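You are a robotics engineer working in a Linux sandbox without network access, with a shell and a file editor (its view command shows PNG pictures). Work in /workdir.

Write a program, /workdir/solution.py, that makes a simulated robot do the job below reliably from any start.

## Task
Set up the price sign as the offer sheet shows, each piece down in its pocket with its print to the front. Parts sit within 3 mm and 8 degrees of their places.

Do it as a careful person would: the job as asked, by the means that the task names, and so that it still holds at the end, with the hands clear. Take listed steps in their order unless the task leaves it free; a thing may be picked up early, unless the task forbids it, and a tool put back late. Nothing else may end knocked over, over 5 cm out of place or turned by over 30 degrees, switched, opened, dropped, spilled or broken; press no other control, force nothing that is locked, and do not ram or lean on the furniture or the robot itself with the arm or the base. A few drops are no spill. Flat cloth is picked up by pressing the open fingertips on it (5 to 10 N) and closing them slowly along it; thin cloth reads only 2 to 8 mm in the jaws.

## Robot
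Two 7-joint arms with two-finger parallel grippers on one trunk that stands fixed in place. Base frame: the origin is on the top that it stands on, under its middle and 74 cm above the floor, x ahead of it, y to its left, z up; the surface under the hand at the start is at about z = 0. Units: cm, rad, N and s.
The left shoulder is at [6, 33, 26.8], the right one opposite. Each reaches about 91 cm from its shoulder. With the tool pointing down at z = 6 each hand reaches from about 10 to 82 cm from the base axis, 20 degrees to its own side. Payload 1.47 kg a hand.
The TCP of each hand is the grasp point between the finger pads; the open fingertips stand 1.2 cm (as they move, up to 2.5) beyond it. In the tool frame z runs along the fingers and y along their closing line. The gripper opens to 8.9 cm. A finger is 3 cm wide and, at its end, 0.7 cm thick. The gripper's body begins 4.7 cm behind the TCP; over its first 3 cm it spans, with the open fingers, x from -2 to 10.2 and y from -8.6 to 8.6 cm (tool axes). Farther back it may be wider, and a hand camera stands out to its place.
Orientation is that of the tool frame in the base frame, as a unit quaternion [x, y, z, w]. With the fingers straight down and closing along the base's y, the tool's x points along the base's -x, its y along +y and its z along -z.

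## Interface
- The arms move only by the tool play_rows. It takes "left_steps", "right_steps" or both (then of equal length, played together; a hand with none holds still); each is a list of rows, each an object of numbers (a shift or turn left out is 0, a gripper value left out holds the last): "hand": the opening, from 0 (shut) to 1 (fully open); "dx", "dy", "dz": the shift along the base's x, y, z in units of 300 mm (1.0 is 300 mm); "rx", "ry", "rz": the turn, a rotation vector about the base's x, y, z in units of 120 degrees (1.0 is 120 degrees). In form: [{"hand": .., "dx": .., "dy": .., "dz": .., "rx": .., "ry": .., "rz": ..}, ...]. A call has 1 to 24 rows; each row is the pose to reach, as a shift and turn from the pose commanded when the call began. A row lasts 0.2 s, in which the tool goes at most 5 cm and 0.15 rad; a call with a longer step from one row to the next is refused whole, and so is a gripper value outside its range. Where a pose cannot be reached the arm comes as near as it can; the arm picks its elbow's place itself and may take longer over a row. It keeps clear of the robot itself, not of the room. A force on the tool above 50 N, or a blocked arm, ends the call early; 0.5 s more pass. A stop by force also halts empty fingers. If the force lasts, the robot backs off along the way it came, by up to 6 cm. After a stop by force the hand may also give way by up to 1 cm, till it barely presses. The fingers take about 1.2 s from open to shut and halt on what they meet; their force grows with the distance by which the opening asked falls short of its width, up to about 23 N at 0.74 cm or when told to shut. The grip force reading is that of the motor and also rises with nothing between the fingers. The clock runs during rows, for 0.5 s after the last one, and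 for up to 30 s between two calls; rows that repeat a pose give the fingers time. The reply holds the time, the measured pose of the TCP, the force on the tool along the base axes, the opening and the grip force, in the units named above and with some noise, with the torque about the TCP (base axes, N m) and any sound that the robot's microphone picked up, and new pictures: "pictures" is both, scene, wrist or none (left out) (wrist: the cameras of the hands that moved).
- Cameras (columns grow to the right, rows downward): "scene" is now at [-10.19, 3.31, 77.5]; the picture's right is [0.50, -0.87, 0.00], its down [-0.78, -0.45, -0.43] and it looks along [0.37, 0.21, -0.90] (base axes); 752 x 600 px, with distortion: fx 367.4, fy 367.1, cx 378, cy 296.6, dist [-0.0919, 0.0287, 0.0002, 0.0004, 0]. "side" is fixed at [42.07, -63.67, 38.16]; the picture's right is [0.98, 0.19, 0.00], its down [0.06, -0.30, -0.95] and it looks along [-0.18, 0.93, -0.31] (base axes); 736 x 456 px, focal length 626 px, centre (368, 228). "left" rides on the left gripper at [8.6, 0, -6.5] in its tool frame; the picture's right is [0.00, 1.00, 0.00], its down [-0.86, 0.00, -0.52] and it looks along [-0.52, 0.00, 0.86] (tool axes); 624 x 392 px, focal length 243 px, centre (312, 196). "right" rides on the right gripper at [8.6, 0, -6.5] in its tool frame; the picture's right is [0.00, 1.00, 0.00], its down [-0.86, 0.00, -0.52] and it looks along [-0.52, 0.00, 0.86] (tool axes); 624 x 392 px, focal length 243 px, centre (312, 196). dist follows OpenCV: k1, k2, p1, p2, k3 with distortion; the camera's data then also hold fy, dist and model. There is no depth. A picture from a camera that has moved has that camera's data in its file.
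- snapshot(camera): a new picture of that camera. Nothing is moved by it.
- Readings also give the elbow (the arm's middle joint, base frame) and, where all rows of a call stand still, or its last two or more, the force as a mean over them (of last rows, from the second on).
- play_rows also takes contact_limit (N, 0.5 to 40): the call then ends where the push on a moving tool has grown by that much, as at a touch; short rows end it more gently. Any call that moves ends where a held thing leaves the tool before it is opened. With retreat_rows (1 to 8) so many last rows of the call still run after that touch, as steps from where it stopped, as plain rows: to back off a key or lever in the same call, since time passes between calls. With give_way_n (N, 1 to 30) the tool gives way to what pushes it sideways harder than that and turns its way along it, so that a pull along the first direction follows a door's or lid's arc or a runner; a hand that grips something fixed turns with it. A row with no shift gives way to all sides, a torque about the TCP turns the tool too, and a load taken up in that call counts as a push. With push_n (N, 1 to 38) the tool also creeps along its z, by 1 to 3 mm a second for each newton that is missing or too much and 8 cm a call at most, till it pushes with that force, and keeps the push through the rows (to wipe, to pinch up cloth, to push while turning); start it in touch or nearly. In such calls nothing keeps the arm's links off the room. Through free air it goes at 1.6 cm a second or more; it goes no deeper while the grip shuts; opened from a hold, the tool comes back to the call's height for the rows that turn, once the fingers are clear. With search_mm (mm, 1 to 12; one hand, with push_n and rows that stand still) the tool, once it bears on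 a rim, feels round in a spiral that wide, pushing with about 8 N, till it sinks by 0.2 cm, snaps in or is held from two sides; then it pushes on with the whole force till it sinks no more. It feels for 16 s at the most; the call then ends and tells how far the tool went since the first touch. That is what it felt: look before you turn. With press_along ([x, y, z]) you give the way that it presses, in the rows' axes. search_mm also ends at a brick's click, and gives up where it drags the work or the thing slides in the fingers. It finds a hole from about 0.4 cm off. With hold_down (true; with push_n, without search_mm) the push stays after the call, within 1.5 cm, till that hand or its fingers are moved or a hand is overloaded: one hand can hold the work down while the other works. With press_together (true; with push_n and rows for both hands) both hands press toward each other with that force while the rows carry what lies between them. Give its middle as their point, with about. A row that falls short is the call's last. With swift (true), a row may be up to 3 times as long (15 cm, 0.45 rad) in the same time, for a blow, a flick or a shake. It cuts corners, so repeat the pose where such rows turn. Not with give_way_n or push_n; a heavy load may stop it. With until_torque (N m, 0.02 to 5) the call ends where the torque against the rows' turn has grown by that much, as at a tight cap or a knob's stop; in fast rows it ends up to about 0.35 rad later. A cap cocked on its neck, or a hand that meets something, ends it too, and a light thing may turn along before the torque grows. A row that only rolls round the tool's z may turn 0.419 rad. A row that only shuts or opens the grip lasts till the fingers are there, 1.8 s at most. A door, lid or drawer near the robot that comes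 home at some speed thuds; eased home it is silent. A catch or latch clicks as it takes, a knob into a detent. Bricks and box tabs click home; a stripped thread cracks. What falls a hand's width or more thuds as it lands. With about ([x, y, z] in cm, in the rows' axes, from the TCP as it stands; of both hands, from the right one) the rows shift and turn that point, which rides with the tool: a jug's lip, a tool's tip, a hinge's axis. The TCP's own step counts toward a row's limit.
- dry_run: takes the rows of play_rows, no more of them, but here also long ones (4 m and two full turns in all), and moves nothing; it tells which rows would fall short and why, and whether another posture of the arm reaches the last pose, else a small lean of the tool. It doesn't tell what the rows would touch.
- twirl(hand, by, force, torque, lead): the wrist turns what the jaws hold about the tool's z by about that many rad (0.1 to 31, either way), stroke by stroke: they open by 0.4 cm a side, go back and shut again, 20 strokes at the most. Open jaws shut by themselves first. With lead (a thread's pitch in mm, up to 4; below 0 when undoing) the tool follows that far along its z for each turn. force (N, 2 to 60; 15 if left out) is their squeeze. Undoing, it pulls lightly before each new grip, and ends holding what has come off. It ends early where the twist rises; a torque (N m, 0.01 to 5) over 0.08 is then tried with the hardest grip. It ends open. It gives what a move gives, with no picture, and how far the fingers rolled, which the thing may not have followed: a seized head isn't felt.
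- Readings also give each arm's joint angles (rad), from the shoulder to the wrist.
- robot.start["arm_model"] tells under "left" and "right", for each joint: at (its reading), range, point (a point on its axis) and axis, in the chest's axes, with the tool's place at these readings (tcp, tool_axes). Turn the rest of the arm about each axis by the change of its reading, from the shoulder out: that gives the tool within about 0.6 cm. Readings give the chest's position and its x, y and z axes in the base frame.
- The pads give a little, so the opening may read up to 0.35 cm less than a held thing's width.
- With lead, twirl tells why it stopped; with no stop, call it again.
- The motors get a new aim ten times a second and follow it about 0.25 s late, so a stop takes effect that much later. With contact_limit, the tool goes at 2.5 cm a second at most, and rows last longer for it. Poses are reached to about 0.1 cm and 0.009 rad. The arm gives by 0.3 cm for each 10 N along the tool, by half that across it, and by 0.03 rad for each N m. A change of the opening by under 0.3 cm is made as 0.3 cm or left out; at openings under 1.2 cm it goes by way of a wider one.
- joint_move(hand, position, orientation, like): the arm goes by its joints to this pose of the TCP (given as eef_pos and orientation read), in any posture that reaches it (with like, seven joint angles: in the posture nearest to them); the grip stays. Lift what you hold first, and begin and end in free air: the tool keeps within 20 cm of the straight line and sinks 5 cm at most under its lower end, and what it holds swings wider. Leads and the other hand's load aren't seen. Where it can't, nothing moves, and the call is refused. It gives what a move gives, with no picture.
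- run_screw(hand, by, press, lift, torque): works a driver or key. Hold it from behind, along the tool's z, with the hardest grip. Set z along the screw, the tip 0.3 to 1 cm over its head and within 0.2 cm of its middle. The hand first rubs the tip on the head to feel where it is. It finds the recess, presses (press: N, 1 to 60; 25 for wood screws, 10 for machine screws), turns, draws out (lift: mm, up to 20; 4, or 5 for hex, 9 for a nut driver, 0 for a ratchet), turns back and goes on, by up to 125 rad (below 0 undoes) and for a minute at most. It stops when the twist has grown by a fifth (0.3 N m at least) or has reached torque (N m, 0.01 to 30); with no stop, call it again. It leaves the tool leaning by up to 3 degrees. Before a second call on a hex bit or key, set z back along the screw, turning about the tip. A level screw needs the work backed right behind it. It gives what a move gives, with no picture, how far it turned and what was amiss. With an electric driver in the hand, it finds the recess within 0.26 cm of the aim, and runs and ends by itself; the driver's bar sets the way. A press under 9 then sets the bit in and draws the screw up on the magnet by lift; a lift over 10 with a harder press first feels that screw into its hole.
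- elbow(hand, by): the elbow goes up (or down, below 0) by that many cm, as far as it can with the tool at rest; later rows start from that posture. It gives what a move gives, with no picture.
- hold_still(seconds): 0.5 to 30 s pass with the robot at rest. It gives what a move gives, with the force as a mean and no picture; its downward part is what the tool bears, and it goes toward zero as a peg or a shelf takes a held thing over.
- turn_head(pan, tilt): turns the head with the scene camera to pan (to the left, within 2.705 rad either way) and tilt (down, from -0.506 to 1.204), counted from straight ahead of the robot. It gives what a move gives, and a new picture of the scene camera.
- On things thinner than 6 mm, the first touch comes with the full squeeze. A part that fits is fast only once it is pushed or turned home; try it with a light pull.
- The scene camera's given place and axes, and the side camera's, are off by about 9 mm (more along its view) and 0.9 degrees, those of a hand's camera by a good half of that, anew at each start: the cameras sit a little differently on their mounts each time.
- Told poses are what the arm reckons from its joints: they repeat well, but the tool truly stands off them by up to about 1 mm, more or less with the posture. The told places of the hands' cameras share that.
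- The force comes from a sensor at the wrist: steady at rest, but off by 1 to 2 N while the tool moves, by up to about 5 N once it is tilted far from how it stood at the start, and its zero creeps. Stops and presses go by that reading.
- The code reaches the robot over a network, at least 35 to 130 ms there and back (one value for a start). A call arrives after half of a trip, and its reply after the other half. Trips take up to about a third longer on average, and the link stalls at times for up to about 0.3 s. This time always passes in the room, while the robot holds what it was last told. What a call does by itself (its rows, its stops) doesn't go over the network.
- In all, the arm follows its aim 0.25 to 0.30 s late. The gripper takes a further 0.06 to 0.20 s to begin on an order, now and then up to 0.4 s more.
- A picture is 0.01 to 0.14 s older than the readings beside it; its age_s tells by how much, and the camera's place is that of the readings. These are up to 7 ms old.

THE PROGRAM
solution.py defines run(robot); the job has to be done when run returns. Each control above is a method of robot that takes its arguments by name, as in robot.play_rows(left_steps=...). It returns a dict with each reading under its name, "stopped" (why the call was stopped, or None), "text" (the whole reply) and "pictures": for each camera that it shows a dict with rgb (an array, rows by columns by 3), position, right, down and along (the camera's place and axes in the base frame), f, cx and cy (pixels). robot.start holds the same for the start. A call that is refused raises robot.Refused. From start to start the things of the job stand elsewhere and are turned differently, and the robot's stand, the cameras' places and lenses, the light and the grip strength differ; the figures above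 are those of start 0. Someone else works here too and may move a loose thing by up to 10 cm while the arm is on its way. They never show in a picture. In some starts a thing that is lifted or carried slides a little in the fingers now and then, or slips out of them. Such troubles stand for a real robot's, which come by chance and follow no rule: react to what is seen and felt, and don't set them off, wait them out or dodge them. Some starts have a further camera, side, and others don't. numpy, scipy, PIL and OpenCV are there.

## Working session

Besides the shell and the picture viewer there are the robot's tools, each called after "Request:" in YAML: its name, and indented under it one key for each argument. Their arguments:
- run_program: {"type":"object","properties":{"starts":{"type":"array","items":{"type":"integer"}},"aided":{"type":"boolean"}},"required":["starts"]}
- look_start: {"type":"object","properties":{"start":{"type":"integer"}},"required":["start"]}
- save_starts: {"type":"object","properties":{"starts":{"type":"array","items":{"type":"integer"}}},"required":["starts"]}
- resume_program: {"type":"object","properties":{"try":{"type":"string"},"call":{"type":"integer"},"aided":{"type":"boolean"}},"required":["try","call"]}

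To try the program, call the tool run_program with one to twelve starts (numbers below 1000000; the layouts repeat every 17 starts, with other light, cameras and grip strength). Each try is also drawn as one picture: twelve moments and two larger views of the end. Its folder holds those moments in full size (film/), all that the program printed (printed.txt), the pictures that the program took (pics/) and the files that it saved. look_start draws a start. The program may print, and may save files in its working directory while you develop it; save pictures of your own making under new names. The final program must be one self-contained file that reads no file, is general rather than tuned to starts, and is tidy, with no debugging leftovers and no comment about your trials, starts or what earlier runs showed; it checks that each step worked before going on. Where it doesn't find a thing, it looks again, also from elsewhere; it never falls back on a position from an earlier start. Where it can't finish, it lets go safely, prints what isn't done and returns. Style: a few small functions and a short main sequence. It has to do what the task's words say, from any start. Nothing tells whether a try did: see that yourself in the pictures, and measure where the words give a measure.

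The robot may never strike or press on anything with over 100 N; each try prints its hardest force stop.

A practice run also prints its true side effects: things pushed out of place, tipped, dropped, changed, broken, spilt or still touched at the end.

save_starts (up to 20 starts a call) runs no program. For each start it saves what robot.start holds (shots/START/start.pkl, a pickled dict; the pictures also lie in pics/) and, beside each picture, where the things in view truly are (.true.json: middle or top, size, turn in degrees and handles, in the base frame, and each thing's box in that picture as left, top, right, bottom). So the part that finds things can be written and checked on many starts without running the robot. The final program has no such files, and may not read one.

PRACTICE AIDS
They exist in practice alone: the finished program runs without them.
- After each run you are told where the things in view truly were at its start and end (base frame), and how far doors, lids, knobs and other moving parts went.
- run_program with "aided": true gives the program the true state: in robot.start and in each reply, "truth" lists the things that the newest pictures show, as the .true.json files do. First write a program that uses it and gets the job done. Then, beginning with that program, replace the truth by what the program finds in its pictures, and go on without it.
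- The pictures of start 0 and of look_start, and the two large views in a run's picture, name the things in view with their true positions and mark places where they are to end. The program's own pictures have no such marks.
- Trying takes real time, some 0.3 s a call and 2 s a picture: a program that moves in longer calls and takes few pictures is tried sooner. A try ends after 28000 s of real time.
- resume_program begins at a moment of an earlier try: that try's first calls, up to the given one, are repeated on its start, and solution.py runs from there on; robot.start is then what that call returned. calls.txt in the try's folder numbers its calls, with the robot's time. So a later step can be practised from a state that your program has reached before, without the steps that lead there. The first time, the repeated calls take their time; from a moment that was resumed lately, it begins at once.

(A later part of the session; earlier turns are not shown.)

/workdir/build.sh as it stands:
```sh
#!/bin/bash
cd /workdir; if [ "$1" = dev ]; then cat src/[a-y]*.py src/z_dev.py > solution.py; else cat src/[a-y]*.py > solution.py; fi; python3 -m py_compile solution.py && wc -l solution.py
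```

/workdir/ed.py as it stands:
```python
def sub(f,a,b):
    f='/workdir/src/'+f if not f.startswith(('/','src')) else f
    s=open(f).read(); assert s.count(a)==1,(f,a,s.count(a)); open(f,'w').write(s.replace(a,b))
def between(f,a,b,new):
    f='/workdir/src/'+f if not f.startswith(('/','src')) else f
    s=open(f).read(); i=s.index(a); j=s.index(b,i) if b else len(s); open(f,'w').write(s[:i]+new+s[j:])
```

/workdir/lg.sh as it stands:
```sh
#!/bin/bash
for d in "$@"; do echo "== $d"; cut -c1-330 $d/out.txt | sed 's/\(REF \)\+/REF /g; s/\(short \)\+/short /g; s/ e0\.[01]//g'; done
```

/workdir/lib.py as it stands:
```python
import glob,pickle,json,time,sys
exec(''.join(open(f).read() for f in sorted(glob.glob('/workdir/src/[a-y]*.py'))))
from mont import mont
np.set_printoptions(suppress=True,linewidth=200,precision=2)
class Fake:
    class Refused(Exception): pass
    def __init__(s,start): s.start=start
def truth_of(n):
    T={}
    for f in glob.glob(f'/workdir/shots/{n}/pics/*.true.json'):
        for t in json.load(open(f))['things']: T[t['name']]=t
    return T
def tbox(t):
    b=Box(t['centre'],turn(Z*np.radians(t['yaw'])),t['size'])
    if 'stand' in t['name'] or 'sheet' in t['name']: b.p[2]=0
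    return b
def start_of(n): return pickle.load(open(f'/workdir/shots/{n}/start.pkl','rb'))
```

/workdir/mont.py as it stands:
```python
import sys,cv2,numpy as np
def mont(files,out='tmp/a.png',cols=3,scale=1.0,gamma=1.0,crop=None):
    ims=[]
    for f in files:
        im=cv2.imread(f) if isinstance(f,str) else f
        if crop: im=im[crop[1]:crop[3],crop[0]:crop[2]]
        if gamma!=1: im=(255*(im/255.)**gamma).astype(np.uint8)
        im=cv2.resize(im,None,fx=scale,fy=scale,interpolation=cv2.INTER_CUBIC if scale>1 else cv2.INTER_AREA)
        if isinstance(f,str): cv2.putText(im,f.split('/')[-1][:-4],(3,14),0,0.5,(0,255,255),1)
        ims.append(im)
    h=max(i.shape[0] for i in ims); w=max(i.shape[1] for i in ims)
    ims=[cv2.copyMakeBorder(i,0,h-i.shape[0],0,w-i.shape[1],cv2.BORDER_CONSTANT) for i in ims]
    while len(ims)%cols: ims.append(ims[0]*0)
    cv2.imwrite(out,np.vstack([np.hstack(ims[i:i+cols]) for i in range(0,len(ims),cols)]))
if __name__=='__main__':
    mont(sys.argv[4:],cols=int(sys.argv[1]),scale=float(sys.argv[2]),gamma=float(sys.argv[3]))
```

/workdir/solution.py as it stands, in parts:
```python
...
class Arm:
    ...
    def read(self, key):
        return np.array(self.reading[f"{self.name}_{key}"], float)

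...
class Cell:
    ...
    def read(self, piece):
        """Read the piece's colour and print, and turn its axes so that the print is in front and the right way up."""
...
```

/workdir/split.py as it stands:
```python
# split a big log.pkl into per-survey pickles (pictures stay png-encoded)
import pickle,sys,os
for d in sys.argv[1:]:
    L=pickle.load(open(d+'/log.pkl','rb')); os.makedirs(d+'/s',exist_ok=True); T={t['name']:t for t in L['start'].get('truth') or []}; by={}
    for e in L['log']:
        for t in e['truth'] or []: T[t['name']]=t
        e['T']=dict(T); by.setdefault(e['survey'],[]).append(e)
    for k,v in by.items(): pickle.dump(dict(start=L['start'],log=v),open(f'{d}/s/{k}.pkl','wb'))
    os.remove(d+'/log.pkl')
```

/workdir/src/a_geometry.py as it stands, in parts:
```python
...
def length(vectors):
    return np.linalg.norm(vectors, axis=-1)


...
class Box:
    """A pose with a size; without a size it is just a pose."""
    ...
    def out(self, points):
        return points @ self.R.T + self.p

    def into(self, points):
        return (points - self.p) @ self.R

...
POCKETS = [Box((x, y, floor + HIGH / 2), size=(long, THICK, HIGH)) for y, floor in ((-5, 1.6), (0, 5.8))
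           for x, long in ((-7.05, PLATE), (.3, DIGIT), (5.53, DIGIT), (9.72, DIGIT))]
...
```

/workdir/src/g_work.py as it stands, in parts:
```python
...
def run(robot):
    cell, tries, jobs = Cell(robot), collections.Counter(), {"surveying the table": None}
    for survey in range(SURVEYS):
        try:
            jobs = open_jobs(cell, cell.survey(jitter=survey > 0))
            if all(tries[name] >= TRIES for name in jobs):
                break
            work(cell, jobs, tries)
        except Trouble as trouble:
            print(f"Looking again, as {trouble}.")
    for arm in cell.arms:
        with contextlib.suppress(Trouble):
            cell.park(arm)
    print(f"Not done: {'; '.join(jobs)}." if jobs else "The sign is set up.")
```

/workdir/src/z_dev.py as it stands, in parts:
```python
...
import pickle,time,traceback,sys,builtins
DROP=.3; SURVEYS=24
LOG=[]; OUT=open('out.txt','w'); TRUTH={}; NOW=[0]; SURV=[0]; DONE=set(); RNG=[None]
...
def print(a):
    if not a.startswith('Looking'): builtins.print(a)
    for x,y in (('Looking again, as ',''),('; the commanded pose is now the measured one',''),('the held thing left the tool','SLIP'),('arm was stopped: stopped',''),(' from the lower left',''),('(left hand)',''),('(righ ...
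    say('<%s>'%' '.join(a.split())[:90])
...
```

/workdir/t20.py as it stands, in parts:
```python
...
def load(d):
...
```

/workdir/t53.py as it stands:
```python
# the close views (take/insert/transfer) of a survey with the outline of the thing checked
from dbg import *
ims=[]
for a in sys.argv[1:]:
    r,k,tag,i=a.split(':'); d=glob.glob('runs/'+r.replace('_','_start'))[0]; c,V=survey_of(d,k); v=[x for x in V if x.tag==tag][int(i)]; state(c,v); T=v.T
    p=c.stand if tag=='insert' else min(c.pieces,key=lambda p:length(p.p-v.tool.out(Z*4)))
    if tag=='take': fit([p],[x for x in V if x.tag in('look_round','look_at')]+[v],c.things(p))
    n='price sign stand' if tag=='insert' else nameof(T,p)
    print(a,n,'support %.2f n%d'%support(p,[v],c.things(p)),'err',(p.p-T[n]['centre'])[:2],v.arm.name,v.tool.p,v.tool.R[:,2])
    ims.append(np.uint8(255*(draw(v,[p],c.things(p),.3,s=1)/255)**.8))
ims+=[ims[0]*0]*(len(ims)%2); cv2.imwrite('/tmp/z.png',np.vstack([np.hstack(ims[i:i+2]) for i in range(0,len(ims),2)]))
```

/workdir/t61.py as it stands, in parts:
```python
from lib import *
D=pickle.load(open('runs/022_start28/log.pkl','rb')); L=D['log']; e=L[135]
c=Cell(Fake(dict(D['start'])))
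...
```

Request:
run_program:
  starts: [18,26,27]
  aided: true

```text
start 18: the program ran to its end; ended at 1452 s after 821 calls; force stops 0; side effects: none; picture: runs/023_start18/film.png
truly, at the start (base frame, cm): offer header middle [46.6, 34.9, 2.4], turned 97.0 degrees; cola plate middle [29.7, 37.2, 2.4], turned -125.0 degrees; number two block middle [46.8, 12.5, 2.4], turned 73.0 degrees; number eight block middle [1.9, -17.3, 2.4], turned -165.0 degrees; number zero block middle [21.1, 3.8, 2.4], turned -28.0 degrees; juice plate middle [11.3, 21.2, 2.4], turned -31.0 degrees; number four block middle [21.5, -3.6, 2.4], turned 19.0 degrees; number seven block middle [7.5, -18.2, 2.4], turned -83.0 degrees; number five block middle [35.6, -13.3, 2.4], turned 60.0 degrees; price sign stand middle [32.0, 5.3, 5.5], turned -90.0 degrees; water plate middle [32.5, 26.5, 2.4], turned -85.0 degrees; tea plate middle [23.2, 40.5, 2.4], turned -83.0 degrees; number three block middle [23.0, -22.0, 2.4], turned -90.0 degrees; number one block middle [31.2, -29.5, 2.4], turned -93.0 degrees; offer sheet middle [67.4, 7.2, 13.3], turned -97.0 degrees
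truly, at the end (base frame, cm): offer header middle [37.0, 5.3, 12.4], turned -90.0 degrees; cola plate middle [32.0, 12.4, 8.2], turned -91.0 degrees; number two block middle [32.0, 5.0, 8.2], turned -90.0 degrees; number eight block middle [32.0, -0.2, 8.2], turned -90.0 degrees; number zero block middle [32.0, -4.4, 8.2], turned -90.0 degrees; juice plate middle [27.0, 12.3, 4.0], turned -90.0 degrees; number four block middle [27.0, 5.1, 4.0], turned -90.0 degrees; number seven block middle [27.0, -0.2, 4.0], turned -90.0 degrees; number five block middle [27.0, -4.3, 4.0], turned -90.0 degrees; tea plate middle [23.2, 40.5, 2.4], turned -83.0 degrees
The sign is set up.

start 26: the program ran to its end; ended at 2400 s after 1310 calls; force stops 0; side effects: none; picture: runs/023_start26/film.png
truly, at the start (base frame, cm): offer header middle [14.3, 12.4, 2.4], turned -175.0 degrees; cola plate middle [40.9, 38.2, 2.4], turned -59.0 degrees; number two block middle [49.3, 19.2, 2.4], turned -41.0 degrees; number eight block middle [36.3, -7.6, 2.4], turned 19.0 degrees; number zero block middle [44.7, -17.2, 2.4], turned 52.0 degrees; juice plate middle [47.6, 10.4, 2.4], turned 77.0 degrees; number four block middle [46.6, -2.4, 2.4], turned 87.0 degrees; number seven block middle [31.3, -30.3, 2.4], turned 163.0 degrees; number five block middle [16.1, -16.8, 2.4], turned -158.0 degrees; number one block middle [31.2, -24.5, 2.4], turned -93.0 degrees; price sign stand middle [32.0, 10.3, 5.5], turned -90.0 degrees; number three block middle [23.0, -17.0, 2.4], turned -90.0 degrees; water plate middle [32.5, 31.5, 2.4], turned -85.0 degrees; offer sheet middle [65.7, 18.9, 13.3], turned -81.0 degrees
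truly, at the end (base frame, cm): offer header middle [37.0, 10.3, 12.4], turned -90.0 degrees; cola plate middle [32.0, 17.3, 8.2], turned -90.0 degrees; number two block middle [32.0, 10.0, 8.2], turned -90.0 degrees; number eight block middle [32.1, 4.8, 8.2], turned -90.0 degrees; number zero block middle [32.1, 0.6, 8.2], turned -90.0 degrees; juice plate middle [27.0, 17.3, 4.0], turned -90.0 degrees; number four block middle [27.0, 9.9, 4.0], turned -90.0 degrees; number seven block middle [27.0, 4.8, 4.0], turned -90.0 degrees; number five block middle [27.0, 0.6, 4.0], turned -90.0 degrees; tea plate middle [23.2, 45.5, 2.4], turned -83.0 degrees
The sign is set up.

start 27: the program ran to its end; ended at 1085 s after 630 calls; force stops 0; side effects: none; picture: runs/023_start27/film.png
truly, at the start (base frame, cm): offer header middle [48.5, -4.9, 2.4], turned 78.0 degrees; cola plate middle [19.2, 13.6, 2.4], turned 108.0 degrees; number two block middle [6.0, -6.8, 2.4], turned -95.0 degrees; number eight block middle [27.7, -27.9, 2.4], turned 113.0 degrees; number zero block middle [12.9, -12.3, 2.4], turned -174.0 degrees; juice plate middle [53.2, 11.0, 2.4], turned 73.0 degrees; number four block middle [24.4, -20.6, 2.4], turned 81.0 degrees; number seven block middle [49.6, -27.0, 2.4], turned -18.0 degrees; number five block middle [44.4, -22.5, 2.4], turned 149.0 degrees; price sign stand middle [32.0, -4.7, 5.5], turned -90.0 degrees; number one block middle [31.2, -39.5, 2.4], turned -93.0 degrees; water plate middle [32.5, 16.5, 2.4], turned -85.0 degrees; offer sheet middle [67.8, 2.7, 13.3], turned -86.0 degrees; number three block middle [23.0, -32.0, 2.4], turned -90.0 degrees
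truly, at the end (base frame, cm): offer header middle [37.0, -4.7, 12.4], turned -90.0 degrees; cola plate middle [32.0, 2.3, 8.2], turned -90.0 degrees; number two block middle [32.0, -5.0, 8.2], turned -90.0 degrees; number eight block middle [32.0, -10.2, 8.2], turned -90.0 degrees; number zero block middle [32.0, -14.4, 8.2], turned -90.0 degrees; juice plate middle [27.0, 2.3, 4.0], turned -90.0 degrees; number four block middle [27.0, -5.0, 4.0], turned -90.0 degrees; number seven block middle [27.0, -10.2, 4.0], turned -90.0 degrees; number five block middle [27.0, -14.4, 4.0], turned -90.0 degrees
The sign is set up.
```

```bash
cd /workdir; ./lg.sh runs/023_start*; python3 split.py runs/023_start* > /dev/null
```

```text
== runs/023_start18

S1 c0 [] jui(l30,0) fou sev(r-30,0) fiv col two <DROP[ 0.3 -0. 15.5].> 
S2 c183 [two B? at[ 0.4 -3.5  7.3]|fou U? e0.6 at[ 0.6 -5.4  3.7]] two:B>E(r45,0) 
S3 c290 [two E] two:E>E 
S4 c361 [two E] REF two:E>P(r-45,0) res [-0.1  0.   0.6] eig(l-30,0) <DROP[ 5.5 -0. 14.2].> 
S5 c440 [] zer off <DROP[-1.8 6.8 16.5].> 
S6 c507 [off B?] off:B>E(l-30,0) <the left in row 24 : SLIP.> 
S7 c557 [off F] short off:F>E(r-45,0) 
S8 c615 [off E] off:E>P(r45,0) 
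S9 c664 [] <The sign is set up.> END t 1452.3 cpu 342 
 
== runs/023_start26

S1 c0 [] jui <DROP[-14.3 4.6 14.4].> 
S2 c110 [jui F] jui:F>E(l30,0) 
S3 c159 [jui E e0.2] jui:E>P(l30,0) search <feeling for a pocket may have shifted the stand.> 
S4 c211 [] fou sev REF fiv(r30,0) col two <the left in row 12 : SLIP.> 
S5 c327 [] two eig <DROP[ 7.2 -1.8 13.5].> 
S6 c399 [off U mis0.22|eig U? e0.2 at[ 3.9 -2.8  4. ]] sev:U>U(r-15,20) <the right in row 13 : SLIP.> 
S7 c474 [sev F|eig U at[ 3.9 -2.7  4. ]] two:U>U res [-0.  -0.   0.5] 
S8 c546 [sev F|eig U at[ 3.9 -2.7  4.1]] fou:U>U 
S9 c594 [sev F|eig U at[ 3.9 -2.6  4.1]] eig:U>U 
S10 c644 [sev F] eig fou short sev:F>E(r-60,0) 
S11 c727 [off U mis0.25|sev E] sev:E>U(r30,0) 
S12 c783 [] sev two zer <the right in row 11 : SLIP.> 
S13 c865 [zer B?] zer:B>E(r30,0) 
S14 c916 [zer E] zer:E>P(r-60,0) off <the left in row 5 : SLIP.> 
S15 c987 [off B? e0.2] <a piece is not where it should be.> 
S16 c1032 [off B?] off:B>E(l-30,0) <the left in row 9 : SLIP.> 
S17 c1081 [off E] off:E>P(l-45,0) 
S18 c1135 [] <The sign is set up.> END t 2399.8 cpu 599 
 
== runs/023_start27

S1 c0 [] jui <the left in row 12 : SLIP.> 
S2 c102 [jui B?] jui:B>E(l30,0) 
S3 c150 [jui E] jui:E>P(l45,0) <the left in row 5 : SLIP.> 
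S4 c200 [jui B?] jui:B>E(l30,0) 
S5 c247 [jui E] jui:E>P(l-45,0) <the left in row 12 : SLIP.> 
S6 c298 [] jui fou sev fiv search <feeling for a pocket may have shifted the stand.> 
S7 c407 [] col two eig res [-0.   0.   0.4] zer off 
S8 c526 [] <The sign is set up.> END t 1085.2 cpu 218 
 
```

```bash
cd /workdir && cat t54.py; cat > t63.py <<'E'
# at each insert view: where the held piece truly is against its pocket (stand axes), and where it was against the tool at take
import pickle,sys,numpy as np
from lib import *
for d in sys.argv[1:]:
    L=pickle.load(open(d+'/log.pkl','rb'))['log']; T={}; out=[]
    for e in L:
        for t in e['truth'] or []: T[t['name']]=t
        if e['tag']=='insert':
            S=tbox(T['price sign stand']); tool=Box(*e['tool'])
            k=min((k for k in T if 'stand' not in k and 'sheet' not in k),key=lambda k:length(T[k]['centre']-tool.out(Z*2)))
            p=S.into(np.array(T[k]['centre'])); pk=min(POCKETS,key=lambda b:length(b.p+Z*3.5-p)); r=p-pk.p-Z*3.5
            if abs(r).max()>.17: out.append('S%d %s %s yaw%+d'%(e['survey'],k.replace('number ','')[:3],r.round(1),(T[k]['yaw']+90+180)%360-180))
    print(d[5:],' | '.join(out))
E
python3 t63.py runs/022_start* runs/023_start*
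```

```text
# error of the held piece over its pocket, by the truth
from dbg import *
for d in sys.argv[1:]:
    o=[]
    for k in range(1,30):
        try: L=pickle.load(open(f'{d}/s/{k}.pkl','rb'))
        except FileNotFoundError: break
        for e in L['log']:
            if e['tag']!='insert': continue
            T=e['T']; st=thing(T,'price sign stand'); tool=Box(*e['tool']); n=min((n for n in T if 'stand' not in n and 'sheet' not in n),key=lambda n:length(T[n]['centre']-tool.p)); p=thing(T,n)
            pk=min(POCKETS,key=lambda q:length(st.out(q.p)+Z*3.5-p.p)); r=st.into(p.p)-pk.p-Z*3.5; se=st.into(e['stand']['p'])
            o.append('%s %.1f,%.1f,%.1f/%.0f s%.1f,%.1f'%(n.replace('number ','')[:3],*r,np.degrees(rotvec(p.R@st.R.T)[2]),*se[:2]))
    print(d[-10:],' | '.join(o).replace('0.','.').replace('-.0','.0'))Traceback (most recent call last):
  File "/workdir/t63.py", line 5, in <module>
    L=pickle.load(open(d+'/log.pkl','rb'))['log']; T={}; out=[]
                  ~~~~^^^^^^^^^^^^^^^^^^^
FileNotFoundError: [Errno 2] No such file or directory: 'runs/022_start19/log.pkl'
```

```bash
cd /workdir && python3 t54.py runs/022_start{19,28} runs/023_start{26,27}
```

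```text
22_start19 jui .0,.1,.0/0 s.1,.0 | fou .0,.1,.0/0 s.1,.0 | sev .1,.1,.0/0 s.1,.0 | fiv .1,.2,.0/0 s.1,.0 | col .0,.0,-.1/0 s.1,.1 | two .0,.1,.1/0 s.0,.1 | eig .1,.1,.0/0 s.0,.1 | zer .0,.1,-.4/0 s.0,.1 | off -.1,.1,.1/0 s.0,.1 | off .0,.1,.0/0 s.1,.1 | off -.1,.2,.1/0 s.0,.1
22_start28 jui .0,.0,.0/0 s.1,.0 | fou .2,.0,-.2/0 s.1,.0 | sev .2,.1,-.2/0 s.1,.0 | fiv .0,.1,-.4/0 s.1,.0 | col .3,-.1,.0/0 s.1,.0 | two .0,-.1,.0/0 s.1,.0 | eig -.1,.1,.1/0 s.1,.0 | zer .0,.0,.1/0 s.1,.0 | off .2,.0,.0/1 s.1,.0
23_start26 jui -.1,.1,.1/0 s-.1,.0 | fou .0,.0,.0/0 s-.1,.0 | sev -.2,.0,.0/0 s-.1,.0 | fiv -.2,.0,.0/0 s-.1,.0 | col .0,.0,.1/-1 s-.1,.0 | two .0,-.1,.0/0 s-.1,-.1 | eig .0,.1,.0/0 s.0,.0 | fou .1,.0,.0/0 s.0,.0 | sev .0,-.1,-.2/0 s-.1,-.1 | two .0,.0,.1/0 s-.1,-.1 | zer -.1,-.1,-.2/0 s-.1,.0 | off .0,.1,.1/1 s-.1,-.1
23_start27 jui .0,.1,.1/0 s.0,.1 | fou .0,.2,-.1/0 s.0,.1 | sev -.1,.1,.0/0 s.0,.1 | fiv .0,.1,-.4/0 s.0,.1 | col -.2,.0,.0/0 s.0,.1 | two -.1,.1,-.1/0 s.0,.1 | eig .1,.1,-.4/0 s.0,.1 | zer -.1,.1,-.3/0 s.0,.1 | off .1,.1,.1/0 s.0,.1
```

```bash
cd /workdir && cat > /tmp/e.py <<'E'
from ed import *
sub('src/g_work.py','''        except Trouble as trouble:
            print(f"Looking again''','''        except (Trouble, robot.Refused) as trouble:
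            print(f"Looking again''')
sub('src/g_work.py','contextlib.suppress(Trouble)','contextlib.suppress(Trouble, robot.Refused)')
E
PYTHONPATH=. python3 /tmp/e.py; sed -i 's/^DROP=.3; SURVEYS=24/DROP=0; SURVEYS=24/' src/z_dev.py && ./build.sh dev; rm -rf src_bak2; cp -r src src_bak2; df -h /workdir | tail -1; du -sh runs
```

```text
1445 solution.py
/dev/vda        252G  7.1G   75G   9% /
5.7G	runs
```

Request:
run_program:
  starts: [1700,3403,5104,6805,8506,10207,11908,13612]
  aided: true

```text
start 1700: the program ran to its end; ended at 745 s after 430 calls; force stops 0; side effects: none; picture: runs/024_start1700/film.png
truly, at the start (base frame, cm): offer header middle [18.6, 42.0, 2.4], turned 94.0 degrees; cola plate middle [47.3, 23.1, 2.4], turned 102.0 degrees; number two block middle [15.6, 12.3, 2.4], turned 52.0 degrees; number eight block middle [29.9, -9.4, 2.4], turned 95.0 degrees; number zero block middle [44.9, 12.5, 2.4], turned 98.0 degrees; juice plate middle [46.1, 41.6, 2.4], turned 105.0 degrees; number four block middle [52.5, 9.0, 2.4], turned 150.0 degrees; number seven block middle [32.0, 3.6, 2.4], turned 71.0 degrees; number five block middle [10.9, -14.0, 2.4], turned -97.0 degrees; number one block middle [31.2, -14.5, 2.4], turned -93.0 degrees; price sign stand middle [32.0, 20.3, 5.5], turned -90.0 degrees; water plate middle [32.5, 41.5, 2.4], turned -85.0 degrees; number three block middle [23.0, -7.0, 2.4], turned -90.0 degrees; offer sheet middle [67.8, 25.7, 13.3], turned -84.0 degrees; tea plate middle [23.2, 55.5, 2.4], turned -83.0 degrees
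truly, at the end (base frame, cm): offer header middle [37.0, 20.3, 12.4], turned -90.0 degrees; cola plate middle [32.0, 27.3, 8.2], turned -90.0 degrees; number two block middle [32.0, 20.0, 8.2], turned -90.0 degrees; number eight block middle [32.0, 14.8, 8.2], turned -90.0 degrees; number zero block middle [32.0, 10.6, 8.2], turned -90.0 degrees; juice plate middle [27.0, 27.3, 4.0], turned -90.0 degrees; number four block middle [27.0, 20.0, 4.0], turned -90.0 degrees; number seven block middle [27.0, 14.8, 4.0], turned -90.0 degrees; number five block middle [27.0, 10.7, 4.0], turned -90.0 degrees; tea plate middle [23.2, 55.5, 2.4], turned -83.0 degrees
The sign is set up.

start 3403: the program ran to its end; ended at 523 s after 319 calls; force stops 0; side effects: none; picture: runs/024_start3403/film.png
truly, at the start (base frame, cm): offer header middle [39.2, 31.2, 2.4], turned -24.0 degrees; cola plate middle [5.6, 9.2, 2.4], turned 12.0 degrees; number two block middle [27.5, -38.4, 2.4], turned -18.0 degrees; number eight block middle [45.0, -27.6, 2.4], turned 43.0 degrees; number zero block middle [46.5, -6.2, 2.4], turned 173.0 degrees; juice plate middle [38.7, 17.5, 2.4], turned 124.0 degrees; number four block middle [25.4, -13.2, 2.4], turned -168.0 degrees; number seven block middle [11.3, -21.2, 2.4], turned 96.0 degrees; number five block middle [12.1, -4.3, 2.4], turned -71.0 degrees; price sign stand middle [27.0, 5.3, 5.5], turned -90.0 degrees; water plate middle [27.5, 26.5, 2.4], turned -85.0 degrees; offer sheet middle [62.6, 8.6, 13.3], turned -92.0 degrees; number one block middle [26.2, -29.5, 2.4], turned -93.0 degrees; number three block middle [18.0, -22.0, 2.4], turned -90.0 degrees; tea plate middle [18.2, 40.5, 2.4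], turned -83.0 degrees
truly, at the end (base frame, cm): offer header middle [32.0, 5.3, 12.4], turned -90.0 degrees; cola plate middle [27.0, 12.4, 8.2], turned -90.0 degrees; number two block middle [27.0, 5.0, 8.2], turned -90.0 degrees; number eight block middle [27.0, -0.2, 8.2], turned -90.0 degrees; number zero block middle [27.0, -4.4, 8.2], turned -90.0 degrees; juice plate middle [22.0, 12.3, 4.0], turned -90.0 degrees; number four block middle [22.0, 5.0, 4.0], turned -90.0 degrees; number seven block middle [22.0, -0.2, 4.0], turned -90.0 degrees; number five block middle [22.0, -4.3, 4.0], turned -90.0 degrees; tea plate middle [18.2, 40.5, 2.4], turned -83.0 degrees
The sign is set up.

start 5104: the program ran to its end; ended at 610 s after 360 calls; force stops 0; side effects: none; picture: runs/024_start5104/film.png
truly, at the start (base frame, cm): offer header middle [45.8, 22.6, 2.4], turned 43.0 degrees; cola plate middle [48.0, 1.9, 2.4], turned 80.0 degrees; number two block middle [41.0, -15.6, 2.4], turned 48.0 degrees; number eight block middle [8.4, -18.2, 2.4], turned 73.0 degrees; number zero block middle [40.1, -30.6, 2.4], turned -33.0 degrees; juice plate middle [33.6, 35.7, 2.4], turned -33.0 degrees; number four block middle [35.3, -16.4, 2.4], turned -73.0 degrees; number seven block middle [8.9, -11.8, 2.4], turned -23.0 degrees; number five block middle [18.3, -12.6, 2.4], turned 80.0 degrees; number one block middle [31.2, -34.5, 2.4], turned -93.0 degrees; number three block middle [23.0, -27.0, 2.4], turned -90.0 degrees; price sign stand middle [32.0, 0.3, 5.5], turned -90.0 degrees; water plate middle [32.5, 21.5, 2.4], turned -85.0 degrees; offer sheet middle [67.1, 6.8, 13.3], turned -87.0 degrees
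truly, at the end (base frame, cm): offer header middle [37.0, 0.3, 12.4], turned -90.0 degrees; cola plate middle [32.0, 7.4, 8.2], turned -90.0 degrees; number two block middle [32.0, 0.1, 8.2], turned -90.0 degrees; number eight block middle [32.0, -5.2, 8.2], turned -90.0 degrees; number zero block middle [32.0, -9.4, 8.2], turned -90.0 degrees; juice plate middle [27.0, 7.4, 4.0], turned -90.0 degrees; number four block middle [27.0, 0.0, 4.0], turned -90.0 degrees; number seven block middle [27.1, -5.2, 4.0], turned -90.0 degrees; number five block middle [27.1, -9.3, 4.0], turned -90.0 degrees; tea plate middle [23.2, 35.5, 2.4], turned -83.0 degrees
The sign is set up.

start 6805: the program ran to its end; ended at 1065 s after 609 calls; force stops 0; side effects: none; picture: runs/024_start6805/film.png
truly, at the start (base frame, cm): offer header middle [43.8, 32.5, 2.4], turned -178.0 degrees; cola plate middle [49.1, 23.8, 2.4], turned -60.0 degrees; number two block middle [20.2, -7.6, 2.4], turned -122.0 degrees; number eight block middle [14.3, -11.4, 2.4], turned 9.0 degrees; number zero block middle [40.4, -32.1, 2.4], turned -107.0 degrees; juice plate middle [37.9, 37.1, 2.4], turned 17.0 degrees; number four block middle [43.3, -5.5, 2.4], turned 81.0 degrees; number seven block middle [45.1, 2.4, 2.4], turned 106.0 degrees; number five block middle [15.4, -17.9, 2.4], turned 117.0 degrees; price sign stand middle [32.0, 5.3, 5.5], turned -90.0 degrees; number one block middle [31.2, -29.5, 2.4], turned -93.0 degrees; number three block middle [23.0, -22.0, 2.4], turned -90.0 degrees; water plate middle [32.5, 26.5, 2.4], turned -85.0 degrees; offer sheet middle [65.6, 0.6, 13.3], turned -88.0 degrees; tea plate middle [23.2, 40.5, 2.4],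 turned -83.0 degrees
truly, at the end (base frame, cm): offer header middle [37.0, 5.3, 12.4], turned -90.0 degrees; cola plate middle [32.0, 12.3, 8.2], turned -90.0 degrees; number two block middle [31.9, 5.0, 8.2], turned -90.0 degrees; number eight block middle [31.9, -0.1, 8.2], turned -90.0 degrees; number zero block middle [32.0, -4.4, 8.2], turned -90.0 degrees; juice plate middle [27.0, 12.3, 4.0], turned -90.0 degrees; number four block middle [27.0, 5.0, 4.0], turned -90.0 degrees; number seven block middle [27.0, -0.2, 4.0], turned -90.0 degrees; number five block middle [27.0, -4.4, 4.0], turned -90.0 degrees; tea plate middle [23.2, 40.5, 2.4], turned -83.0 degrees
The sign is set up.

start 8506: the program ran to its end; ended at 633 s after 380 calls; force stops 0; side effects: none; picture: runs/024_start8506/film.png
truly, at the start (base frame, cm): offer header middle [42.4, 11.5, 2.4], turned -83.0 degrees; cola plate middle [42.9, 40.9, 2.4], turned 129.0 degrees; number two block middle [45.4, -3.6, 2.4], turned -2.0 degrees; number eight block middle [20.8, -8.9, 2.4], turned -104.0 degrees; number zero block middle [2.9, -12.2, 2.4], turned -170.0 degrees; juice plate middle [35.0, 54.5, 2.4], turned 15.0 degrees; number four block middle [44.8, -8.9, 2.4], turned -91.0 degrees; number seven block middle [54.7, -13.3, 2.4], turned 134.0 degrees; number five block middle [36.1, -33.8, 2.4], turned -69.0 degrees; number one block middle [31.2, -24.5, 2.4], turned -93.0 degrees; price sign stand middle [32.0, 10.3, 5.5], turned -90.0 degrees; number three block middle [23.0, -17.0, 2.4], turned -90.0 degrees; offer sheet middle [59.3, 19.3, 13.3], turned -91.0 degrees; water plate middle [32.5, 31.5, 2.4], turned -85.0 degrees
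truly, at the end (base frame, cm): offer header middle [36.9, 10.4, 12.4], turned -90.0 degrees; cola plate middle [32.0, 17.4, 8.2], turned -90.0 degrees; number two block middle [32.0, 10.0, 8.2], turned -90.0 degrees; number eight block middle [32.0, 4.9, 8.2], turned -90.0 degrees; number zero block middle [32.0, 0.7, 8.2], turned -90.0 degrees; juice plate middle [27.0, 17.4, 4.0], turned -90.0 degrees; number four block middle [27.0, 10.1, 4.0], turned -90.0 degrees; number seven block middle [27.0, 4.8, 4.0], turned -90.0 degrees; number five block middle [27.0, 0.7, 4.0], turned -90.0 degrees; tea plate middle [23.2, 45.5, 2.4], turned -83.0 degrees
The sign is set up.

start 10207: the program ran to its end; ended at 562 s after 331 calls; force stops 0; side effects: none; picture: runs/024_start10207/film.png
truly, at the start (base frame, cm): offer header middle [43.4, 32.5, 2.4], turned -110.0 degrees; cola plate middle [45.6, 11.1, 2.4], turned 128.0 degrees; number two block middle [19.2, 8.5, 2.4], turned 146.0 degrees; number eight block middle [40.0, -22.1, 2.4], turned 55.0 degrees; number zero block middle [39.1, -37.0, 2.4], turned -147.0 degrees; juice plate middle [17.6, -10.1, 2.4], turned -158.0 degrees; number four block middle [5.1, -17.6, 2.4], turned 155.0 degrees; number seven block middle [47.9, -12.6, 2.4], turned -64.0 degrees; number five block middle [42.6, -13.6, 2.4], turned 34.0 degrees; number one block middle [31.2, -34.5, 2.4], turned -93.0 degrees; price sign stand middle [32.0, 0.3, 5.5], turned -90.0 degrees; water plate middle [32.5, 21.5, 2.4], turned -85.0 degrees; number three block middle [23.0, -27.0, 2.4], turned -90.0 degrees; offer sheet middle [63.6, -3.0, 13.3], turned -83.0 degrees; tea plate middle [23.2, 35.5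, 2.4], turned -83.0 degrees
truly, at the end (base frame, cm): offer header middle [37.0, 0.4, 12.4], turned -90.0 degrees; cola plate middle [32.0, 7.4, 8.2], turned -90.0 degrees; number two block middle [32.0, 0.0, 8.2], turned -90.0 degrees; number eight block middle [32.0, -5.2, 8.2], turned -90.0 degrees; number zero block middle [32.0, -9.4, 8.2], turned -90.0 degrees; juice plate middle [27.0, 7.4, 4.0], turned -90.0 degrees; number four block middle [27.0, 0.1, 4.0], turned -90.0 degrees; number seven block middle [27.0, -5.1, 4.0], turned -90.0 degrees; number five block middle [27.0, -9.4, 4.0], turned -90.0 degrees; tea plate middle [23.2, 35.5, 2.4], turned -83.0 degrees
The sign is set up.

start 11908: the program ran to its end; ended at 509 s after 297 calls; force stops 0; side effects: none; picture: runs/024_start11908/film.png
truly, at the start (base frame, cm): offer header middle [50.3, 0.9, 2.4], turned 68.0 degrees; cola plate middle [39.4, 1.3, 2.4], turned 53.0 degrees; number two block middle [10.3, -56.6, 2.4], turned -63.0 degrees; number eight block middle [44.2, -30.8, 2.4], turned 118.0 degrees; number zero block middle [20.8, -17.9, 2.4], turned 57.0 degrees; juice plate middle [8.7, -12.9, 2.4], turned -143.0 degrees; number four block middle [49.8, -27.4, 2.4], turned -10.0 degrees; number seven block middle [41.0, -42.4, 2.4], turned 94.0 degrees; number five block middle [22.4, -36.3, 2.4], turned -4.0 degrees; number one block middle [31.2, -54.5, 2.4], turned -93.0 degrees; water plate middle [32.5, 1.5, 2.4], turned -85.0 degrees; offer sheet middle [67.9, -11.9, 13.3], turned -89.0 degrees; price sign stand middle [32.0, -19.7, 5.5], turned -90.0 degrees; number three block middle [23.0, -47.0, 2.4], turned -90.0 degrees; tea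 plate middle [23.2, 15.5, 2.4], turned -83.0 degrees
truly, at the end (base frame, cm): offer header middle [37.1, -19.7, 12.4], turned -90.0 degrees; cola plate middle [32.0, -12.6, 8.2], turned -90.0 degrees; number two block middle [32.1, -20.0, 8.2], turned -90.0 degrees; number eight block middle [32.0, -25.2, 8.2], turned -90.0 degrees; number zero block middle [32.0, -29.4, 8.2], turned -90.0 degrees; juice plate middle [27.0, -12.6, 4.0], turned -90.0 degrees; number four block middle [27.0, -20.0, 4.0], turned -90.0 degrees; number seven block middle [27.0, -25.2, 4.0], turned -90.0 degrees; number five block middle [27.1, -29.4, 4.0], turned -90.0 degrees; number three block middle [23.0, -47.0, 2.4], turned -90.0 degrees; number one block middle [31.2, -54.5, 2.4], turned -93.0 degrees
The sign is set up.

start 13612: the program ran to its end; ended at 1073 s after 576 calls; force stops 0; side effects: none; picture: runs/024_start13612/film.png
truly, at the start (base frame, cm): offer header middle [40.7, 39.8, 2.4], turned 31.0 degrees; cola plate middle [45.1, 28.0, 2.4], turned 81.0 degrees; number two block middle [31.2, -46.8, 2.4], turned 99.0 degrees; number eight block middle [11.3, -16.5, 2.4], turned 140.0 degrees; number zero block middle [34.6, -36.0, 2.4], turned 141.0 degrees; juice plate middle [23.7, 19.1, 2.4], turned -91.0 degrees; number four block middle [41.7, -27.0, 2.4], turned 104.0 degrees; number seven block middle [45.4, 1.1, 2.4], turned -20.0 degrees; number five block middle [42.8, -13.0, 2.4], turned 12.0 degrees; offer sheet middle [62.2, -5.1, 13.3], turned -100.0 degrees; price sign stand middle [27.0, -4.7, 5.5], turned -90.0 degrees; number one block middle [26.2, -39.5, 2.4], turned -93.0 degrees; water plate middle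 [27.5, 16.5, 2.4], turned -85.0 degrees; number three block middle [18.0, -32.0, 2.4], turned -90.0 degrees
truly, at the end (base frame, cm): offer header middle [32.1, -4.6, 12.4], turned -90.0 degrees; cola plate middle [27.1, 2.4, 8.2], turned -90.0 degrees; number two block middle [27.1, -5.0, 8.2], turned -90.0 degrees; number eight block middle [27.1, -10.2, 8.2], turned -90.0 degrees; number zero block middle [27.1, -14.4, 8.2], turned -90.0 degrees; juice plate middle [22.0, 2.4, 4.0], turned -90.0 degrees; number four block middle [22.0, -5.0, 4.0], turned -90.0 degrees; number seven block middle [22.0, -10.2, 4.0], turned -89.0 degrees; number five block middle [22.1, -14.4, 4.0], turned -90.0 degrees; number one block middle [26.2, -39.5, 2.4], turned -93.0 degrees; number three block middle [18.0, -32.0, 2.4], turned -90.0 degrees
The sign is set up.
```

```bash
cd /workdir; ./lg.sh runs/024_start* | grep -v '^ *$'; python3 split.py runs/024_start* > /dev/null
```

```text
== runs/024_start10207
S1 c0 [] REF jui fou(l-15,10) sev fiv col two eig zer off 
S2 c242 [] <The sign is set up.> END t 562.4 cpu 74 
== runs/024_start11908
S1 c0 [] jui fou sev fiv(r30,0) col two eig short zer res [ 0.  -0.   0.7] off 
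S2 c215 [] <The sign is set up.> END t 509.1 cpu 89 
== runs/024_start13612
S1 c0 [] jui fou res [-0.1 -0.   0.7] sev <the right in row 9 : SLIP.> 
S2 c130 [sev F] sev:F>P(r30,0) search <feeling for a pocket may have shifted the stand.> 
S3 c181 [] fiv col two eig(r30,0) <the right in row 19 : SLIP.> 
S4 c286 [eig E] eig:E>E <the piece has slipped out.> 
S5 c340 [eig E] eig:E>U(r-45,0) 
S6 c394 [] eig zer off 
S7 c476 [] <The sign is set up.> END t 1073.4 cpu 235 
== runs/024_start1700
S1 c0 [] jui fou sev fiv col <the left in row 5 : SLIP.> 
S2 c162 [col B?] col:B>E(l30,0) 
S3 c210 [col E e0.2] col:E>P(l30,-10) REF two eig zer res [0.1 0.1 0.6] off(l30,0) 
S4 c335 [] <The sign is set up.> END t 745.3 cpu 126 
== runs/024_start3403
S1 c0 [] jui fou sev(r30,0) res [-0.   0.   0.6] fiv col two res [-0.  -0.   0.4] eig zer off 
S2 c234 [] <The sign is set up.> END t 523.1 cpu 80 
== runs/024_start5104
S1 c0 [] jui fou res [ 0.  -0.   0.7] short sev(r-30,0) REF short fiv col two(r30,0) REF eig(r30,0) res [-0.  -0.1  0.7] zer off 
S2 c266 [] <The sign is set up.> END t 610.2 cpu 85 
== runs/024_start6805
S1 c0 [fou U?] jui res [-0.   0.   0.5] fou:U>U 
S2 c131 [] fou res [-0.   0.1  0.5] sev <the left in row 12 : SLIP.> 
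S3 c201 [sev U~19 at[ 5.8 -5.1  4.4]] sev:U~19>U 
S4 c252 [] sev short fiv(r30,0) col res [ 0.  -0.   0.4] two short eig search <feeling for a pocket may have shifted the stand.> 
S5 c377 [] zer off <the left in row 6 : SLIP.> 
S6 c442 [] off 
S7 c500 [] <The sign is set up.> END t 1065.1 cpu 191 
== runs/024_start8506
S1 c0 [off U?] jui fou sev fiv col two res [-0.  -0.1  0.6] eig REF zer(r30,0) off:U>U(r-15,-10) 
S2 c231 [] off 
S3 c285 [] <The sign is set up.> END t 633.0 cpu 109 
```

```bash
cd /workdir && cat > t60.py <<'E'
# changes of true places between two pictures with no take in between
import pickle,sys,glob,numpy as np
for d in sys.argv[1:]:
    last={}; handled=0
    for k in range(1,40):
        try: L=pickle.load(open(f'{d}/s/{k}.pkl','rb'))['log']
        except FileNotFoundError: break
        for e in L:
            for t in e['truth'] or []:
                c=np.array(t['centre']); o=last.get(t['name'])
                if o and abs(c-o[0]).max()>.4 and o[1]==handled: print(d[5:],'S%d'%k,e['tag'],t['name'],o[0],c,o[2],e['t'])
                last[t['name']]=(c,handled,e['t'])
            handled+=e['tag'] in('take','insert','drag')
E
python3 t60.py runs/02[234]_start* | head; OMP_NUM_THREADS=1 python3 t53.py 023_26:15:take:0 023_26:16:take:0; python3 -m pyflakes solution.py 2>&1 | head -3
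```

```text
023_start26 S15 take offer header [14.3 15.2  0.7] [ 9.3 20.8  0.7] 2077.9 2122.5
023_26:15:take:0 offer header support 0.00 n72 err [ 4.91 -5.49] left [13.1  15.4   6.49] [ 0.5  -0.02 -0.87]
023_26:16:take:0 offer header support 1.00 n61 err [-0.12  0.03] left [15.68 22.23  6.59] [-0.5   0.03 -0.87]
python3.13: No module named pyflakes
```

View /tmp/z.png

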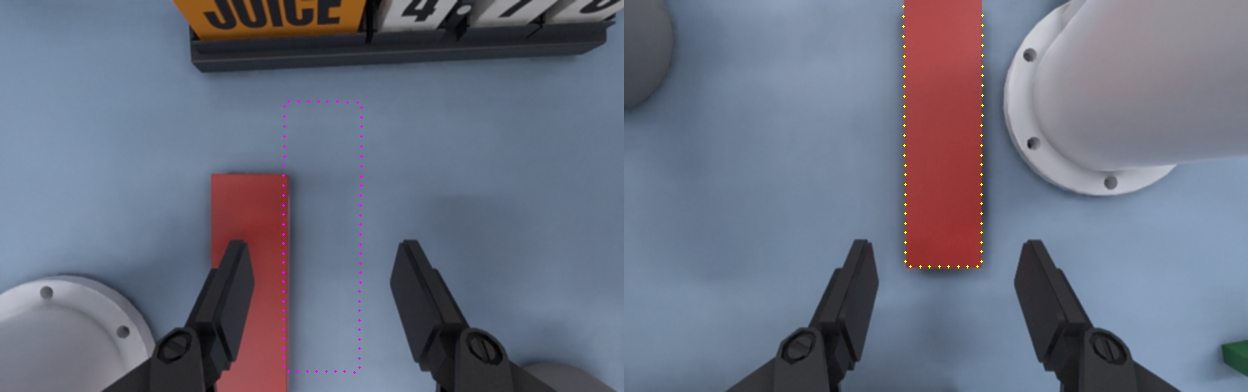

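```bash
cd /workdir && ./build.sh && python3 - <<'E'
import ast,re,collections
s=open('solution.py').read(); t=ast.parse(s)
uses=collections.Counter()
for n in ast.walk(t):
    if isinstance(n,ast.Name) and isinstance(n.ctx,ast.Load): uses[n.id]+=1
    if isinstance(n,ast.Attribute) and isinstance(n.ctx,ast.Load): uses[n.attr]+=1
for n in ast.walk(t):
    if isinstance(n,(ast.FunctionDef,ast.ClassDef)) and not uses[n.name] and not n.name.startswith('__'): print('unused def',n.name)
    if isinstance(n,(ast.Import,ast.ImportFrom)):
        for a in n.names:
            if not uses[a.asname or a.name]: print('unused import',a.name)
    if isinstance(n,ast.Attribute) and isinstance(n.ctx,ast.Store) and not uses[n.attr]: print('unused attr',n.attr)
    if isinstance(n,ast.Name) and isinstance(n.ctx,ast.Store) and not uses[n.id] and n.id!='_': print('unused name',n.id,n.lineno)
    if isinstance(n,ast.FunctionDef):
        loads={m.id for m in ast.walk(n) if isinstance(m,ast.Name) and isinstance(m.ctx,ast.Load)}
        for a in n.args.args:
            if a.arg not in loads and a.arg!='self': print('unused arg',n.name,a.arg)
        for m in ast.walk(n):
            if isinstance(m,ast.Name) and isinstance(m.ctx,ast.Store) and m.id not in loads and m.id!='_': print('unused local',n.name,m.id)
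print('longest defs',sorted(((n.end_lineno-n.lineno+1,n.name) for n in ast.walk(t) if isinstance(n,ast.FunctionDef)),reverse=True)[:6])
print('long lines',[(i+1,len(l)) for i,l in enumerate(s.split('\n')) if len(l)>135])
print(re.findall(r'truth|open\(|pickle|start \d|trial|debug|TODO',s))
E
```

```text
1373 solution.py
unused def run
longest defs [(29, 'outline'), (28, 'fit'), (22, 'grasps_of'), (22, 'find_pieces'), (19, 'transfer'), (19, 'routes')]
long lines [(490, 140), (851, 140), (973, 136), (981, 146), (1212, 138)]
[]
```

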